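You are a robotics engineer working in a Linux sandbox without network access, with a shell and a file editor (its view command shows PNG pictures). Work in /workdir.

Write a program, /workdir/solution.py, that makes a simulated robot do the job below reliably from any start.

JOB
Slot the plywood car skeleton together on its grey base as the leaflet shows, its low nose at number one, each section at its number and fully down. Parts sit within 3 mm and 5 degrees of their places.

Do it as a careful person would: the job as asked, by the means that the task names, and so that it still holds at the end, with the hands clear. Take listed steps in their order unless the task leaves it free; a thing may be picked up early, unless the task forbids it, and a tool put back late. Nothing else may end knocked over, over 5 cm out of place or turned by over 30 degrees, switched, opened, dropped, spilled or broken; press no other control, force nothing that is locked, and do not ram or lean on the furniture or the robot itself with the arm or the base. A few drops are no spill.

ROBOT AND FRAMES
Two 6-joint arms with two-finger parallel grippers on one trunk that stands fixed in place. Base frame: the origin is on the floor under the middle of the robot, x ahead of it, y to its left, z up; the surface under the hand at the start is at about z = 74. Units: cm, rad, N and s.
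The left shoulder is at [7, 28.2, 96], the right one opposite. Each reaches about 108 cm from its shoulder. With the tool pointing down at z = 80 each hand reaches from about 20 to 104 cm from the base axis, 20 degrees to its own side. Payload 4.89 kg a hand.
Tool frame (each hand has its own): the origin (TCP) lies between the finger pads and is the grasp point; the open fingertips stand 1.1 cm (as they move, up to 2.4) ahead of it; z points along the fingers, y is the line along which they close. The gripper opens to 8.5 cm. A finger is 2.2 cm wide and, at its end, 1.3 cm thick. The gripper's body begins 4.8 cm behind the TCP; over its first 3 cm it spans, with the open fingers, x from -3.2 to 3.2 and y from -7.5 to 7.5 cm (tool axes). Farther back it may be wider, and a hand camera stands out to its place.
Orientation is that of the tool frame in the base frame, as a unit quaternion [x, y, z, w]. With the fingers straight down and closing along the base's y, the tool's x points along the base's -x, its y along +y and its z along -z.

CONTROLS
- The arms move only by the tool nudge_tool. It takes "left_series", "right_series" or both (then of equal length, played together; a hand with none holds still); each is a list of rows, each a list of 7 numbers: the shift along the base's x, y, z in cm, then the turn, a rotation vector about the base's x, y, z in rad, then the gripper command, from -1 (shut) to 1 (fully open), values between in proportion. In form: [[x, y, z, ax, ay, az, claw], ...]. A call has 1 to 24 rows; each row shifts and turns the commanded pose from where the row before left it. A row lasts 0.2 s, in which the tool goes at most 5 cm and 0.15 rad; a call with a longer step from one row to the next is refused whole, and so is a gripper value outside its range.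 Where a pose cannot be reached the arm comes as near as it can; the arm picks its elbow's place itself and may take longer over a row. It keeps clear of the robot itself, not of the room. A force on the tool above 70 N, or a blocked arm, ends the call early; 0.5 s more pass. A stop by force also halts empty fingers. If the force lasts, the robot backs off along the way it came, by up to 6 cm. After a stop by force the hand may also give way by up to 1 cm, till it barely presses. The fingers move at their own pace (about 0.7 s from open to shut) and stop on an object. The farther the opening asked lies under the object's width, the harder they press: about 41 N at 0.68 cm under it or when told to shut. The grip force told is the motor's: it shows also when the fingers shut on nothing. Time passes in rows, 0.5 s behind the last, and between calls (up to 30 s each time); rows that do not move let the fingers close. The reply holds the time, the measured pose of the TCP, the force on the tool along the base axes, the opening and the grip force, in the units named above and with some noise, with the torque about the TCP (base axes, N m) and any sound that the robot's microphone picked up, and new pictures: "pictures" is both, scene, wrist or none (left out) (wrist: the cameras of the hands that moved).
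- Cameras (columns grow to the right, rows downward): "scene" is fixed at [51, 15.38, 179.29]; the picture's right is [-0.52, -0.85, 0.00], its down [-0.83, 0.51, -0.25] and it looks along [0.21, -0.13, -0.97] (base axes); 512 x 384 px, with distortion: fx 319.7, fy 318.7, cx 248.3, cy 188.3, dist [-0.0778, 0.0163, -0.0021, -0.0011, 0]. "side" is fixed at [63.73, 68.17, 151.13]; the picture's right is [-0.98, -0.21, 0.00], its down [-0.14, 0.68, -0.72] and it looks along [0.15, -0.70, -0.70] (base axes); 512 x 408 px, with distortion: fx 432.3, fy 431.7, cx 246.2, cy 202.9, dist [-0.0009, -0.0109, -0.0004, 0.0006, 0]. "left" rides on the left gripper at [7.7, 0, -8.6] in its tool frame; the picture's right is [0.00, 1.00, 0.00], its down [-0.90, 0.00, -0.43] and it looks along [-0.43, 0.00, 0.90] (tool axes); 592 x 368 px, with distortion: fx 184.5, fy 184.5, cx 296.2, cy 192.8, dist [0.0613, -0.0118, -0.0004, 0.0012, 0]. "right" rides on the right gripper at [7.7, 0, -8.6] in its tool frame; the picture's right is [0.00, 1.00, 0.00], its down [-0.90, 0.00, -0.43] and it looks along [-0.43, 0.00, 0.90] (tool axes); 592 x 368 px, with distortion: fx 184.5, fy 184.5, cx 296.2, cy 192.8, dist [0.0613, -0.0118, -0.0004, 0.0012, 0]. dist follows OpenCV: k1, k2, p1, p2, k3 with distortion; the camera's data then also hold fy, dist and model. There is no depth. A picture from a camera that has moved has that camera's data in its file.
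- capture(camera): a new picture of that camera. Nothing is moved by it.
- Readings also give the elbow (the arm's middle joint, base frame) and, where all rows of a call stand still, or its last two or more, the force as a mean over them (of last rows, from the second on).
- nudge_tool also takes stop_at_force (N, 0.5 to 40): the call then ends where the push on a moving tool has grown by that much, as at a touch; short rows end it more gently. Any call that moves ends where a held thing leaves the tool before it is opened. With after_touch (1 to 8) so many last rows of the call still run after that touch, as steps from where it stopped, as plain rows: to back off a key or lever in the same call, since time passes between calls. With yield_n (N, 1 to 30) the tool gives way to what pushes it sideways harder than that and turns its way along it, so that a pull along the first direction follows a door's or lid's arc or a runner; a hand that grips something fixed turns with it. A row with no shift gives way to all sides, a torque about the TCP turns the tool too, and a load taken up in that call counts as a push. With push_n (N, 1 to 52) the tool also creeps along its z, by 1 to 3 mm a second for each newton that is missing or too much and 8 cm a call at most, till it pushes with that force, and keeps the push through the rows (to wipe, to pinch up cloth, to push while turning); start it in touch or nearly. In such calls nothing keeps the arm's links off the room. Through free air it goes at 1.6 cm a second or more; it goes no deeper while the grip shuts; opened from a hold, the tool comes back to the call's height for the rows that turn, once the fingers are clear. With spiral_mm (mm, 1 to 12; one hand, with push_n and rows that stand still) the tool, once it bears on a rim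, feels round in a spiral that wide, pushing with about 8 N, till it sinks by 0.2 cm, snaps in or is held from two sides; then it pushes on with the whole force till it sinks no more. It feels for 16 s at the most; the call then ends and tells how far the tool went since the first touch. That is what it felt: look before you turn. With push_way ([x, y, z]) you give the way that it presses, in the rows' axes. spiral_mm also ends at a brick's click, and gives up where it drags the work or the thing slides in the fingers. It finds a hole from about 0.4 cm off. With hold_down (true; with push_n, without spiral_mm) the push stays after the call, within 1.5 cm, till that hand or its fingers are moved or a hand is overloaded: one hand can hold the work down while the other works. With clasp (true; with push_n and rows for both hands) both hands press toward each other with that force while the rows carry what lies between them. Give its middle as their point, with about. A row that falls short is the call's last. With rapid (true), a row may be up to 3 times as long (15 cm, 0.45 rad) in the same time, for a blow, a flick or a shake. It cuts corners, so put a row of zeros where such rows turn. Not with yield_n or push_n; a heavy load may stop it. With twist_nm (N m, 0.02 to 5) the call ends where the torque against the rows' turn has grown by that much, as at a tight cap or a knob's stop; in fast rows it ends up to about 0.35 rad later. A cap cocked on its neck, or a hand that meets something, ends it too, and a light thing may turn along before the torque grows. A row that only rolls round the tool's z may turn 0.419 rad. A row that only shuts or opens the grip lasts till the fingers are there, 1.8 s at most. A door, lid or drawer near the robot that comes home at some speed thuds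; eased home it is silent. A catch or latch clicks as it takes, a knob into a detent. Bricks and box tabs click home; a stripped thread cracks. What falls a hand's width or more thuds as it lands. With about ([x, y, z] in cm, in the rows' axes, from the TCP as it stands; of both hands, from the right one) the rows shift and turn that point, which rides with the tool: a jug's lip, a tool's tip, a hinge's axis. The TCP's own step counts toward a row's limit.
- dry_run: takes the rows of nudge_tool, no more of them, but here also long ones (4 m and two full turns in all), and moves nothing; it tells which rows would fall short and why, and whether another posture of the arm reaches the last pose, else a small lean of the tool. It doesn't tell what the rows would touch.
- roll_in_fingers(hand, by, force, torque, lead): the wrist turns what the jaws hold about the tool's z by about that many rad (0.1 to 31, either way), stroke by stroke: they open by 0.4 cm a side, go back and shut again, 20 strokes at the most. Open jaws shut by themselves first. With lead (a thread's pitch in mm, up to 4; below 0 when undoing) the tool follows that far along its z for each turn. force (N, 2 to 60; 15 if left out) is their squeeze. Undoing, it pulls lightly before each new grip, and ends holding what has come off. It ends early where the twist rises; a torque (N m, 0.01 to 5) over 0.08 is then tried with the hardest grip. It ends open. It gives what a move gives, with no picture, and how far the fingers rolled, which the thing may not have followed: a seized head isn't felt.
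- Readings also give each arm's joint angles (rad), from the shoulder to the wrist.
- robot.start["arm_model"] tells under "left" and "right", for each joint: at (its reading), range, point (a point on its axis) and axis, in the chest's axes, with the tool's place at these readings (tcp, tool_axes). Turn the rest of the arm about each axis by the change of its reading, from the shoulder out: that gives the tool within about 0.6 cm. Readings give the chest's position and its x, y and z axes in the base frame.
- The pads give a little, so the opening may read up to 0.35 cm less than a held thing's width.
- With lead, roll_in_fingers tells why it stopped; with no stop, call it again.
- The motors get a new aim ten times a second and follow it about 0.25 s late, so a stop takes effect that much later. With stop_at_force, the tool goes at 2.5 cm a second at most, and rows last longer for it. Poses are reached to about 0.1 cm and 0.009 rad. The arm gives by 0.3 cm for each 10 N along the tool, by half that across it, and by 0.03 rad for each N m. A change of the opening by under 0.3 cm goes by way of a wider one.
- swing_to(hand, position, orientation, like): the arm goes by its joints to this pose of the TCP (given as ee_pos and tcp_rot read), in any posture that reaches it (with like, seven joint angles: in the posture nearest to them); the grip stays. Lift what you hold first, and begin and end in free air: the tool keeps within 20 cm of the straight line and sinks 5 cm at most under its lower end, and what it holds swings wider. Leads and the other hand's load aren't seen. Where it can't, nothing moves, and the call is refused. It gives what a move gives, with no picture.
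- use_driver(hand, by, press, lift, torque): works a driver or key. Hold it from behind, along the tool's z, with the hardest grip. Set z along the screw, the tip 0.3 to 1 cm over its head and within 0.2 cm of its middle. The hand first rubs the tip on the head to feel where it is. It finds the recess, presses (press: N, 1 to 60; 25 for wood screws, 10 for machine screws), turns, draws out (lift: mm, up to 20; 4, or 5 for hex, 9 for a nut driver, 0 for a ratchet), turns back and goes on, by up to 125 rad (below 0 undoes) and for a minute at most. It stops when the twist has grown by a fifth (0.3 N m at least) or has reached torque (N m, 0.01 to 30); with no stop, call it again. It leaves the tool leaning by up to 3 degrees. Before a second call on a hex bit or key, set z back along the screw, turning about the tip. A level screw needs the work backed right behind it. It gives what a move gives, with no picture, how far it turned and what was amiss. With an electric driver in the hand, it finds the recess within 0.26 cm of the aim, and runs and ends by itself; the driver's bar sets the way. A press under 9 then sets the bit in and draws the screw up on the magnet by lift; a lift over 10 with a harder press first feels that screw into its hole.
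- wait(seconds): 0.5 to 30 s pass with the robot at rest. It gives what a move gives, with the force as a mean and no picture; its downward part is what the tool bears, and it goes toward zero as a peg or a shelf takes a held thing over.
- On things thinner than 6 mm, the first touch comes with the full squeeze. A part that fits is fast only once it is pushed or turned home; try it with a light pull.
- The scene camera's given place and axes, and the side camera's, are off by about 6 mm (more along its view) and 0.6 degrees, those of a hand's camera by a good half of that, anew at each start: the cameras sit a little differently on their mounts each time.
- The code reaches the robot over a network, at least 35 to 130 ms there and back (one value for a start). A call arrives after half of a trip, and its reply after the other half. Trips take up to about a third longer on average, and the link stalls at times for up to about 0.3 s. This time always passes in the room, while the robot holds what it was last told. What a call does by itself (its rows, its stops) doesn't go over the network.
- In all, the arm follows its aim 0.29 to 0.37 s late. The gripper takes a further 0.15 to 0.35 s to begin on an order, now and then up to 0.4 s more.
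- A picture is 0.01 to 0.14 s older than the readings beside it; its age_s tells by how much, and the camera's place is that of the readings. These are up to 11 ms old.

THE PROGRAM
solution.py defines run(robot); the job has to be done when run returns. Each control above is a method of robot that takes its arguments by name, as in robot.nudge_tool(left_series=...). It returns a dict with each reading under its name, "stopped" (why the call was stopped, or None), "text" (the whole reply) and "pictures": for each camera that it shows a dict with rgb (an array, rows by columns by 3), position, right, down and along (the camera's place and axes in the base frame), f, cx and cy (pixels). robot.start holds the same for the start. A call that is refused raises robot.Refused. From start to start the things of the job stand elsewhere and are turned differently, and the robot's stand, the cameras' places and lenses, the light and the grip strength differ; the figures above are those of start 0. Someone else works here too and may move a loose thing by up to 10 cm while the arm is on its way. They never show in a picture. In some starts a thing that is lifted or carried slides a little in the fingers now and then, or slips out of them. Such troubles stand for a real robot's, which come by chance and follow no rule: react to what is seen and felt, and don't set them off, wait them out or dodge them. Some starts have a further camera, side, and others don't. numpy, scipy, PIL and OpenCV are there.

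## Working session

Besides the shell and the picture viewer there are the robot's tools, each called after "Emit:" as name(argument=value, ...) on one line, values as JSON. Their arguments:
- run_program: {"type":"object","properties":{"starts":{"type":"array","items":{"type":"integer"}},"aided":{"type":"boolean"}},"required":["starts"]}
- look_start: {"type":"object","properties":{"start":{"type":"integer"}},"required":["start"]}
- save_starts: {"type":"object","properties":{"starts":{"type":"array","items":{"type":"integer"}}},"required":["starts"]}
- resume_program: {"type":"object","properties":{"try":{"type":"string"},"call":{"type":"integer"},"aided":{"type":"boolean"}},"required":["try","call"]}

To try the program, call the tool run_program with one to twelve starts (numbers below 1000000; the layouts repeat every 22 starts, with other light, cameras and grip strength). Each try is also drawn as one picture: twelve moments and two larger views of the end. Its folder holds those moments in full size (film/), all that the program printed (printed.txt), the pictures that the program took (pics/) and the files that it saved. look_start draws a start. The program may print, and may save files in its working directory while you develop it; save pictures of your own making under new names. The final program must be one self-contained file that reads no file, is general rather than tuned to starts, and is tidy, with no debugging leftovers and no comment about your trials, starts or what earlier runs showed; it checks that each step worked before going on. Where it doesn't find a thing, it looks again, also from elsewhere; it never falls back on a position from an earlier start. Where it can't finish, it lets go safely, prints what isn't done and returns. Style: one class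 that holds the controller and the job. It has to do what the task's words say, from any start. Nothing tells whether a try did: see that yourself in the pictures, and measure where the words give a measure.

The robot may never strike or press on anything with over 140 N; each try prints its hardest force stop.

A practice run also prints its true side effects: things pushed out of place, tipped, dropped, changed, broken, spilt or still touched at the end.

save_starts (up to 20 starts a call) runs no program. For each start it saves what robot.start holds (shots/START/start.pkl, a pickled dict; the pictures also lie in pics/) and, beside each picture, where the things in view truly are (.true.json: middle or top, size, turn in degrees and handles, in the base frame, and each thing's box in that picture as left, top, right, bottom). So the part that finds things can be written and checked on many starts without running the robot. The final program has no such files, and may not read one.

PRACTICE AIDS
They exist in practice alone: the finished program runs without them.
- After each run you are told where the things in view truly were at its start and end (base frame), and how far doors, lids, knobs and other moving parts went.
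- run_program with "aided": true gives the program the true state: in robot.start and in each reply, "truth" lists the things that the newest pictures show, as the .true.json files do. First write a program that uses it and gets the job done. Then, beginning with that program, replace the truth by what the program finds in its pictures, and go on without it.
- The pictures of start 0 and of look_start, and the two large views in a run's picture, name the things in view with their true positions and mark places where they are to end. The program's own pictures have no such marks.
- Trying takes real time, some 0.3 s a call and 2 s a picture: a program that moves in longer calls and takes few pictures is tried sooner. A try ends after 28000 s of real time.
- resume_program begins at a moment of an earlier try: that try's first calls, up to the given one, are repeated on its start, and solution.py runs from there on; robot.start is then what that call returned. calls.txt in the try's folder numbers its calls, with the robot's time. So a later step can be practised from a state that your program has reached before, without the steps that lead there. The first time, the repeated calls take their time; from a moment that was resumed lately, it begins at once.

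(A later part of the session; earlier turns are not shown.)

View /workdir/w/a.png

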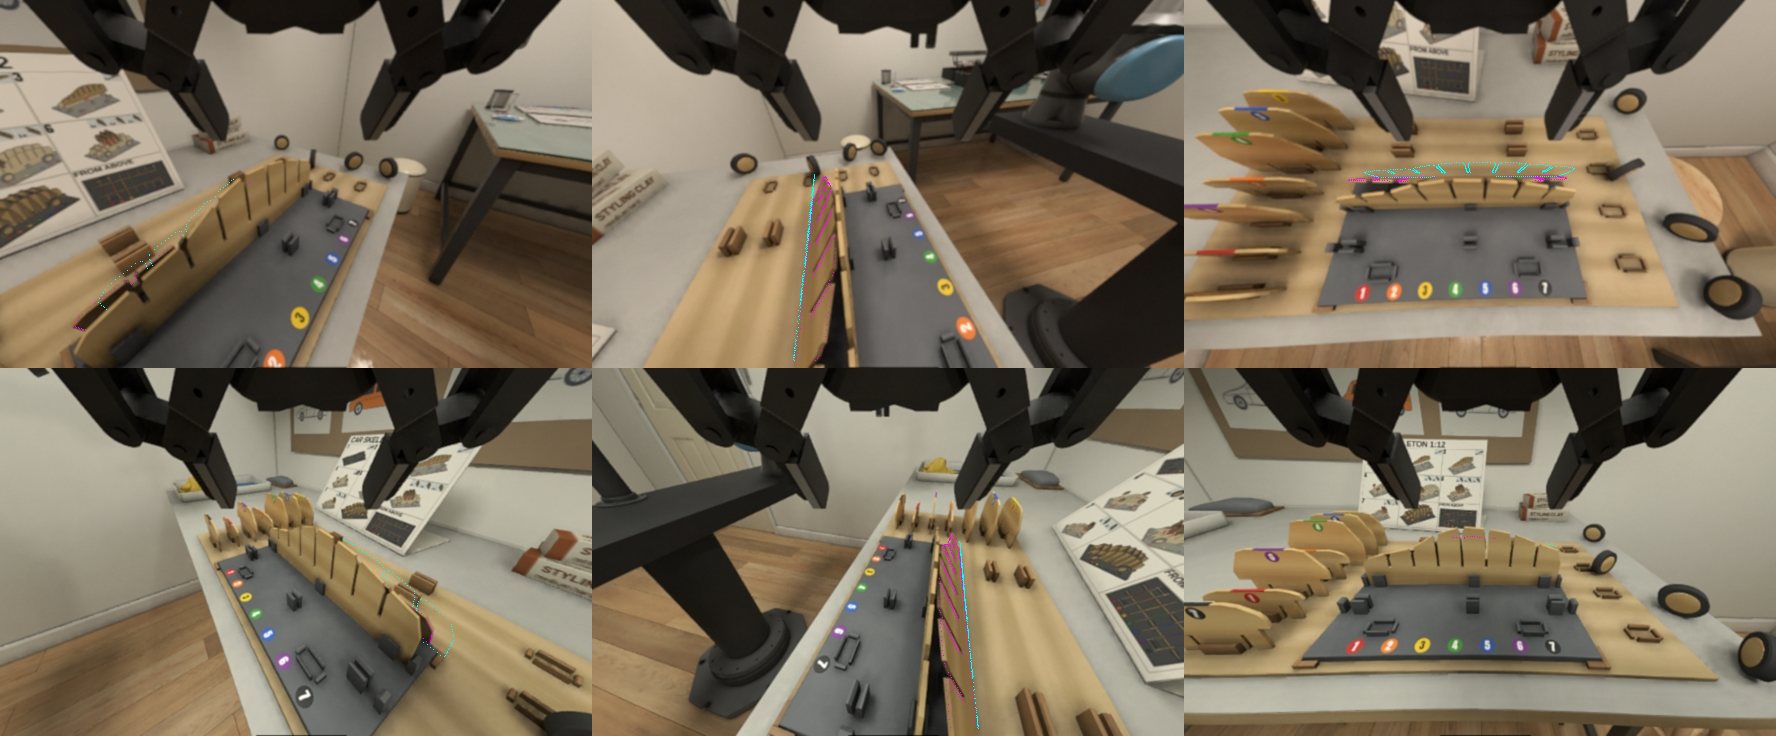

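```bash
cd /workdir && cat mk.sh && wc -l src/* w/src_v2/*
```

```text
#!/bin/sh
# mk.sh [final]
cd /workdir
if [ "$1" = final ]; then cat src/[a-y]_*.py > solution.py; else cat src/[a-z]_*.py > solution.py; fi
python3 -m py_compile solution.py && wc -l solution.py
   130 src/a_geo.py
   190 src/b_see.py
    69 src/c_kit.py
    51 src/collect.py
    97 src/d_wheel.py
   203 src/e_plate.py
   121 src/f_lost.py
   130 src/g_plan.py
   398 src/h_job.py
    95 src/z_dev.py
    54 src/zz_drops.txt
   129 w/src_v2/a_geo.py
   166 w/src_v2/b_see.py
    69 w/src_v2/c_kit.py
    51 w/src_v2/collect.py
    97 w/src_v2/d_wheel.py
   201 w/src_v2/e_plate.py
   130 w/src_v2/f_plan.py
   398 w/src_v2/g_job.py
    95 w/src_v2/z_dev.py
    54 w/src_v2/zz_drops.txt
  2928 total
```

```bash
cd /workdir && cat src/a_geo.py src/b_see.py src/c_kit.py
```

```text
"""Slots the plywood car skeleton together on its grey base.

Poses are 4 x 4 matrices, lengths are in cm. The kit frame has its origin in the
middle of the grey plate's top, x away from the numbers, y toward number one.
A plate's frame is at the middle of its foot, x along it, y through it, z up.
A wheel's frame is at its centre, y along its axle.
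"""
from functools import lru_cache
from itertools import product
from types import SimpleNamespace

import cv2
import numpy as np
from scipy.ndimage import gaussian_filter
from scipy.spatial.transform import Rotation

inv = np.linalg.inv
norm = np.linalg.norm


# ------------------------------------------------------------------ geometry

def shift(x=0.0, y=0.0, z=0.0):
    pose = np.eye(4)
    pose[:3, 3] = x, y, z
    return pose


def twist(rotvec):
    pose = np.eye(4)
    pose[:3, :3] = cv2.Rodrigues(np.asarray(rotvec, float))[0]
    return pose


def turn(axis, degrees):
    return twist(np.radians(degrees) * np.eye(3)["xyz".index(axis)])


def rotvec(pose):
    return Rotation.from_matrix(pose[:3, :3]).as_rotvec()


def carry(pose, points):
    """The points of a frame, in the frame that the pose is given in."""
    return np.asarray(points, float) @ pose[:3, :3].T + pose[:3, 3]


def unit(vectors):
    return vectors / np.maximum(norm(vectors, axis=-1, keepdims=True), 1e-9)


def spun(pose, vector):
    """The pose turned about its own origin by a rotation vector in base axes."""
    result = twist(vector) @ pose
    result[:3, 3] = pose[:3, 3]
    return result


DOWN = turn("y", 180)
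UP = np.array([0.0, 0.0, 1.0])
HANDS = ("left", "right")
OTHER = {"left": "right", "right": "left"}
SIDE = {"left": 1, "right": -1}


# ---------------------------------------------------------------- the robot

FULL_OPENING = 8.5
CAMERA_PLACE = np.array([7.7, 0.0, -8.6])
CAMERA_SLANT = 25.5


def arm_geometry(model, chest):
    """The few lengths that decide what an arm reaches."""
    points, axes = np.array(model["point"]), np.array(model["axis"])
    across = axes[1]
    forward = (points[6] - points[5]) @ axes[5]
    wrist = points[5] + forward * axes[5]
    links = [points[3] - points[1], points[4] - points[3]]
    tool = np.array(model["tcp"]) - wrist
    return SimpleNamespace(
        shoulder=points[0] + chest, offset=(wrist - points[0]) @ across,
        length=sum(norm(link - (link @ across) * across) for link in links),
        wrist=abs(forward), tool=norm(tool), roll=model["range"][6][1],
        branch=np.sign(forward * np.cross(across, tool) @ axes[5]))


def posture(arm, pose):
    """How much reach is to spare at a pose (below 0: none), and the last joint's turn."""
    ahead = pose[:3, 2]
    wrist = pose[:3, 3] - arm.tool * ahead - arm.shoulder
    radius = max(np.hypot(wrist[0], wrist[1]), 30.0)
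    heading = np.arctan2(wrist[1], wrist[0]) - np.arcsin(arm.offset / radius)
    nx, ny = -np.sin(heading), np.cos(heading)
    link = arm.branch * np.array([ny * ahead[2], -nx * ahead[2], nx * ahead[1] - ny * ahead[0]])
    bend = norm(link)
    link /= max(bend, 1e-9)
    roll = np.arctan2(link @ pose[:3, 1], -link @ pose[:3, 0])
    span = norm(wrist - arm.offset * np.array([nx, ny, 0.0]) - arm.wrist * link)
    spare = min(arm.length - span, span - 25.0, 40 * (bend - 0.3), 40 * (arm.roll - 0.12 - abs(roll)))
    return spare, roll


def split_turn(pose):
    """A tool pose as a lean (rotation vector) after a turn about the vertical."""
    axis = np.cross(-UP, pose[:3, 2])
    lean = unit(axis) * np.arctan2(norm(axis), -pose[2, 2])
    upright = twist(-lean) @ pose
    return lean, np.arctan2(-upright[1, 0], -upright[0, 0])


def between(arm, start, end, step=3.0, angle=0.1):
    """Poses along a straight line, turning the way round that the last joint allows."""
    (lean0, yaw0), (lean1, yaw1) = split_turn(start), split_turn(end)
    roll = posture(arm, start)[1] - posture(arm, end)[1]
    yaw = roll + (yaw1 - yaw0 - roll + np.pi) % (2 * np.pi) - np.pi
    way = end[:3, 3] - start[:3, 3]
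    count = int(max(norm(way) / step, (abs(yaw) + norm(lean1 - lean0)) / angle)) + 1
    return [shift(*(start[:3, 3] + t * way)) @ twist(lean0 + t * (lean1 - lean0))
            @ twist((yaw0 + t * yaw) * UP) @ DOWN for t in np.arange(1, count + 1) / count]


def fingertips(opening):
    """How far the fingertips stand ahead of the TCP."""
    return np.sqrt(5.72 ** 2 - (opening / 2 - 0.55) ** 2) - 3.3


def tool_pose(camera, yaw, pitch):
    """The tool pose that puts the hand's camera at a place, the fingers raised by pitch."""
    return shift(*camera) @ turn("z", yaw) @ turn("y", -pitch) @ DOWN @ shift(*-CAMERA_PLACE)


def gripper_boxes(opening):
    """The hand as boxes in the tool frame, each as two opposite corners; the first ten are the fingers."""
    tip, pad = fingertips(opening), opening / 2
    knuckle = np.interp(opening, (2.0, 5.0), (-0.3, -2.2))
    finger = [((-1.1, pad, tip - 3.8), (1.1, pad + 0.7, tip)),
              ((-1.1, pad + 0.7, tip - 3.8), (1.1, pad + 1.3, tip - 0.6)),
              ((-1.5, pad + 0.7, -4.8), (1.5, pad + 3.65, knuckle)),
              ((-2.0, pad + 0.7, -4.8), (2.0, pad + 3.65, knuckle - 1.5)),
              ((-2.0, 5.7, -7.7), (2.0, 7.5, -3.6))]
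    body = [((-2.0, -5.7, -7.7), (2.0, 5.7, -4.8)), ((-5.0, -1.5, -13.0), (-2.7, 1.5, -7.2)),
            ((-4.2, -4.5, -17.0), (4.2, 4.5, -7.7)), ((5.4, -2.6, -12.0), (10.2, 2.6, -7.0)),
            ((-5.5, -5.5, -29.0), (5.5, 5.5, -17.0))]
    return np.concatenate([finger, np.multiply(finger, (1, -1, 1)), body])


@lru_cache
def gripper_points(opening):
    """Points that outline the hand, and the extra room that each should have."""
    points, room = [], []
    for index, box in enumerate(gripper_boxes(opening)):
        spacing, sides, extra = (0.45, 2, 0.0) if index < 10 else (1.6, 1, 0.5)
        grid = np.array(list(product(*(np.linspace(a, b, int(abs(b - a) / spacing) + 2) for a, b in box.T))))
        points.append(grid[np.isclose(grid[:, None], box).any(1).sum(1) >= sides])
        room += [extra] * len(points[-1])
    return np.concatenate(points), np.array(room)


def within_reach(arm, pose):
    """The pose, drawn toward the shoulder as far as the arm's reach demands."""
    inward = unit((arm.shoulder - pose[:3, 3]) * (1, 1, 0))
    drawn = (shift(*way * inward) @ pose for way in np.arange(0, 15, 0.1))
    return next((near for near in drawn if posture(arm, near)[0] >= 0.1), pose)


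# ------------------------------------------------------------------ pictures

FAR = 1000.0


def make_view(camera, picture, opening=None):
    """A picture with its camera; for a hand's camera the fingers are masked out."""
    pose = shift(*picture["position"])
    axes = np.transpose([picture["right"], picture["down"], picture["along"]])
    pose[:3, :3] = Rotation.from_matrix(axes).as_matrix()
    view = SimpleNamespace(
        camera=camera, pose=pose, image=picture["rgb"].astype(np.float32),
        focal=np.array([picture["f"], picture.get("fy", picture["f"])]),
        centre=np.array([picture["cx"], picture["cy"]]), dist=picture.get("dist", np.zeros(5)))
    free = np.zeros(view.image.shape[:2], np.uint8)
    free[2:-2, 2:-2] = 1
    if opening is not None:
        lens = shift(*CAMERA_PLACE) @ turn("y", -CAMERA_SLANT) @ turn("z", 90)
        for box in gripper_boxes(opening)[:11]:
            corners = carry(inv(lens), list(product(*box.T)))
            cv2.fillConvexPoly(free, cv2.convexHull(pixels(view, corners).astype(np.int32)), 0)
        free = cv2.erode(free, np.ones((9, 9), np.uint8))
    view.free, view.depth = free.astype(np.float32), np.full(free.shape, FAR, np.float32)
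    return view


def pixels(view, points):
    """Where points given in the camera's frame show in its picture."""
    flat = points[..., :2] / np.maximum(points[..., 2:], 0.45 * norm(points[..., :2], axis=-1, keepdims=True) + 1e-6)
    x, y = flat[..., 0], flat[..., 1]
    k1, k2, p1, p2, k3 = view.dist
    r2 = x * x + y * y
    gain = 1 + r2 * (k1 + r2 * (k2 + r2 * k3))
    bent = np.stack([x * gain + 2 * p1 * x * y + p2 * (r2 + 2 * x * x),
                     y * gain + 2 * p2 * x * y + p1 * (r2 + 2 * y * y)], -1)
    return bent * view.focal + view.centre


def sample(image, places, border=cv2.BORDER_CONSTANT):
    """The image's values at pixel places, which may come in any shape."""
    flat = places.reshape(-1, 2).astype(np.float32)
    table = np.resize(flat, (len(flat) // 1024 + 1, 1024, 2))
    values = cv2.remap(image, table, None, cv2.INTER_LINEAR, borderMode=border)
    return values.reshape((-1,) + image.shape[2:])[:len(flat)].reshape(places.shape[:-1] + image.shape[2:])


def in_sight(view, places, ranges):
    """Whether nothing known covers what lies at these pixel places and ranges."""
    return (sample(view.free, places) > 0.9) & (sample(view.depth, places) > ranges - 0.6)


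def look_up(view, points):
    """The colours that a view shows at places in the base frame, and whether it shows them."""
    local = carry(inv(view.pose), points)
    places = pixels(view, local)
    return sample(view.image, places), in_sight(view, places, norm(local, axis=-1))


def depth_map(view, points, spread):
    """For each pixel, the range of the nearest of the points that show within a square around it."""
    local = carry(inv(view.pose), np.reshape(points, (-1, 3)))
    columns, rows = np.round(pixels(view, local)).astype(int).T + 1
    depth = np.full(np.add(view.free.shape, 2), FAR, np.float32)
    np.minimum.at(depth, (rows.clip(0, depth.shape[0] - 1), columns.clip(0, depth.shape[1] - 1)), norm(local, axis=1))
    return cv2.erode(depth[1:-1, 1:-1], np.ones((spread, spread)))


def veiled(view, plates):
    """The view with the plates standing in the way of what lies behind them."""
    faces = [carry(plate.pose, plate.face) for plate in plates] + [np.zeros((0, 3))]
    return SimpleNamespace(**{**vars(view), "depth": depth_map(view, np.concatenate(faces), 5)})


def lattice(xs, ys, z=0.0):
    return np.stack(np.meshgrid(xs, ys, [z], indexing="ij"), -1)[:, :, 0].astype(float)


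def circle(count):
    angles = np.arange(count) * 2 * np.pi / count
    return np.stack([np.cos(angles), np.sin(angles), 0 * angles], -1)


def chroma(colours):
    return colours - np.mean(colours, axis=-1, keepdims=True)


def edge_points(points, along, outward, step=(0, 0, 0)):
    """Points of an outline with its direction, its outside and the colour step met going out.

    A step of zero stands for any change of colour.
    """
    return np.stack(np.broadcast_arrays(points, along, outward, unit(np.asarray(step, float))), 1)


def find_edges(view, seen_as, edges, reach):
    """Looks across each point of an outline for the edge; seen_as is its frame in the camera's."""
    points, along, outward, step = edges.transpose(1, 0, 2)
    local = carry(seen_as, points)
    places = pixels(view, local)
    normals = unit(pixels(view, carry(seen_as, points + 0.01 * along)) - places)[:, ::-1] * (1, -1)
    outside = pixels(view, carry(seen_as, points + 0.01 * outward)) - places
    normals *= np.sign(np.sum(normals * outside, 1, keepdims=True))
    span = np.maximum(reach * view.focal[0] / np.maximum(local[:, 2:], 1.0), 1.5)
    offsets = np.arange(-np.ceil(span.max()) - 1, np.ceil(span.max()) + 1.1, 0.5)
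    line = places[:, None] + normals[:, None] * offsets[:, None]
    rise = sample(view.image, line + normals[:, None]) - sample(view.image, line - normals[:, None])
    strength = np.where(step.any(1)[:, None], np.einsum("nsc,nc->ns", rise, step), norm(rise, axis=2))
    peak = (strength >= np.roll(strength, 1, 1)) & (strength >= np.roll(strength, -1, 1))
    rank = peak * strength * (np.abs(offsets) <= span) * (1 - 0.4 * (offsets / span) ** 2)
    best, rows = np.clip(rank.argmax(1), 2, len(offsets) - 3), np.arange(len(points))
    before, top, after = (strength[rows, best + k] for k in (-2, 0, 2))
    offset = offsets[best] + np.clip(0.5 * (after - before) / np.maximum(2 * top - before - after, 1e-3), -0.5, 0.5)
    shown = (in_sight(view, line, norm(local, axis=1, keepdims=True)) | (np.abs(offsets) > span + 1)).all(1)
    light = np.clip(sample(view.image, places).mean(1) / 100, 0.4, 1.0)
    weight = shown * np.clip((rank[rows, best] / light - 4) / 16, 0, 1)
    return SimpleNamespace(points=points, places=places + normals * offset[:, None], normals=normals,
                           weight=weight, shown=shown, span=span[:, 0])


def fit_edges(views, outline, placing, spread, reaches):
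    """Fits parameters so that an outline lies on the edges in the views.

    placing(params, view) is the outline's frame in that camera's, outline(eye) gives the
    edges seen from a place in that frame, spread is how far each parameter may be off.
    Returns the parameters and, for each view, the share of the shown outline that fits.
    """
    params, spread = np.zeros(len(spread)), np.asarray(spread, float)
    for reach in reaches:
        frames = [placing(params, view) for view in views]
        found = [find_edges(view, frame, outline(inv(frame)[:3, 3]), reach) for view, frame in zip(views, frames)]

        def misses(values):
            return [np.sum((pixels(view, carry(placing(values, view), edge.points)) - edge.places) * edge.normals, 1)
                    for view, edge in zip(views, found)]

        weight = np.concatenate([edge.weight for edge in found])
        scale = np.concatenate([0.25 * edge.span for edge in found])
        miss = np.concatenate(misses(params))
        slopes = np.transpose([np.concatenate(misses(params + change)) - miss
                               for change in 0.01 * np.diag(spread)]) / 0.01
        change = np.zeros(len(spread))
        for loose in (4, 2, 1.5, 1, 1, 1):
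            trust = weight / (1 + ((miss + slopes @ change) / (loose * scale)) ** 2) ** 2
            change = -np.linalg.solve((slopes.T * trust) @ slopes + np.eye(len(spread)),
                                      (slopes.T * trust) @ miss + params / spread)
        params = params + change * spread
    shares = [np.sum((edge.weight > 0.3) & (np.abs(miss) < 0.7)) / max(edge.shown.sum(), 0.3 * len(miss), 1)
              for edge, miss in zip(found, misses(params))]
    return params, np.array(shares)


def nudged(values):
    """The pose made of three shifts and a rotation vector."""
    return shift(*values[:3]) @ twist(values[3:6])


# ------------------------------------------------------------------- the kit

BASE_TOP = 76.0
TABLE, BOARD = -2.0, -1.2
BASE_HALF = (9.08, 18.18)
BOARD_CORNERS = np.array([(-10.15, -31.0), (24.35, 38.0)])
STATIONS = 12.6 - 4.2 * np.arange(7)
NUMBER_X, NUMBER_RADIUS = -7.89, 0.96
NUMBER_COLOURS = np.array([(235, 80, 75), (245, 160, 95), (245, 235, 100), (105, 190, 100),
                           (80, 120, 215), (160, 90, 180), (70, 70, 70)], float)
GREY, WOOD = np.array([128.0, 128.0, 130.0]), np.array([215.0, 182.0, 135.0])


def base_outline(eye):
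    """The rims of the coloured numbers, and the sides of the plate that stand out against the board."""
    rim = circle(16)
    edges = [edge_points((NUMBER_X, y, 0.03) + NUMBER_RADIUS * rim, np.cross(UP, rim), rim, chroma(GREY - colour))
             for y, colour in zip(STATIONS, NUMBER_COLOURS[:6])]
    for axis, sign in product((0, 1), (1, -1)):
        if sign * eye[axis] < BASE_HALF[axis]:
            out, along = sign * np.eye(3)[axis], np.eye(3)[1 - axis]
            steps = np.arange(-15.0, 15.1) if axis == 0 else np.r_[-6:-3.4:0.5, 0:2.1:0.5, 5.5:6.6:0.5]
            points = BASE_HALF[axis] * out + steps[:, None] * along - 0.06 * UP
            edges.append(edge_points(points, along, out, chroma(WOOD - GREY)))
    return np.concatenate(edges)


def match_base(view, around, radius, yaws, grain):
    """The best match of the plate's drawing in a view seen from above: its score and frame."""
    def tints(colours):
        logs = np.log(colours + 20)
        return (chroma(logs) + 0.08 * logs).astype(np.float32)

    xs, ys = np.arange(-10, 11.5, grain), np.arange(-20.5, 20.6, grain)
    x, y, _ = lattice(xs, ys).transpose(2, 0, 1)
    drawing = np.where(((np.abs(x) < BASE_HALF[0]) & (np.abs(y) < BASE_HALF[1]))[..., None], GREY, WOOD)
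    for station, colour in zip(STATIONS, NUMBER_COLOURS):
        drawing[np.hypot(x - NUMBER_X, y - station) < NUMBER_RADIUS] = colour
    area = lattice(np.arange(xs[0] - radius, xs[-1] + radius, grain), np.arange(ys[0] - radius, ys[-1] + radius, grain))
    matches = []
    for yaw in yaws:
        frame = around @ turn("z", yaw)
        colours, shown = look_up(view, carry(frame, area))
        picture = tints(np.where(shown[..., None], colours, (WOOD + GREY) / 2))
        scores = cv2.matchTemplate(picture, tints(drawing), cv2.TM_CCOEFF_NORMED)
        i, j = np.unravel_index(scores.argmax(), scores.shape)
        matches.append((scores[i, j], frame @ shift(i * grain - radius, j * grain - radius)))
    return max(matches, key=lambda match: match[0])


def calibrate(views, kit):
    """The base's frame and each camera's true seat on its mount, from views of the base."""
    cameras = sorted({view.camera for view in views})

    def frame(params):
        return kit @ shift(*params[:3]) @ twist(params[3] * UP)

    def mount(params, camera):
        return nudged(params[4 + 6 * cameras.index(camera):])

    spread = [2.0, 2.0, 1.0, 0.1]
    for camera in cameras:
        spread += [0.4, 0.4, 0.7] + [0.007] * 3 if camera in HANDS else [0.8, 0.8, 1.5] + [0.015] * 3
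    params, shares = fit_edges(
        views, base_outline, lambda params, view: inv(view.pose @ mount(params, view.camera)) @ frame(params),
        spread, (2.5, 1.8, 1.2, 0.8, 0.5, 0.3, 0.2, 0.2))
    return frame(params), {camera: mount(params, camera) for camera in cameras}, shares
```

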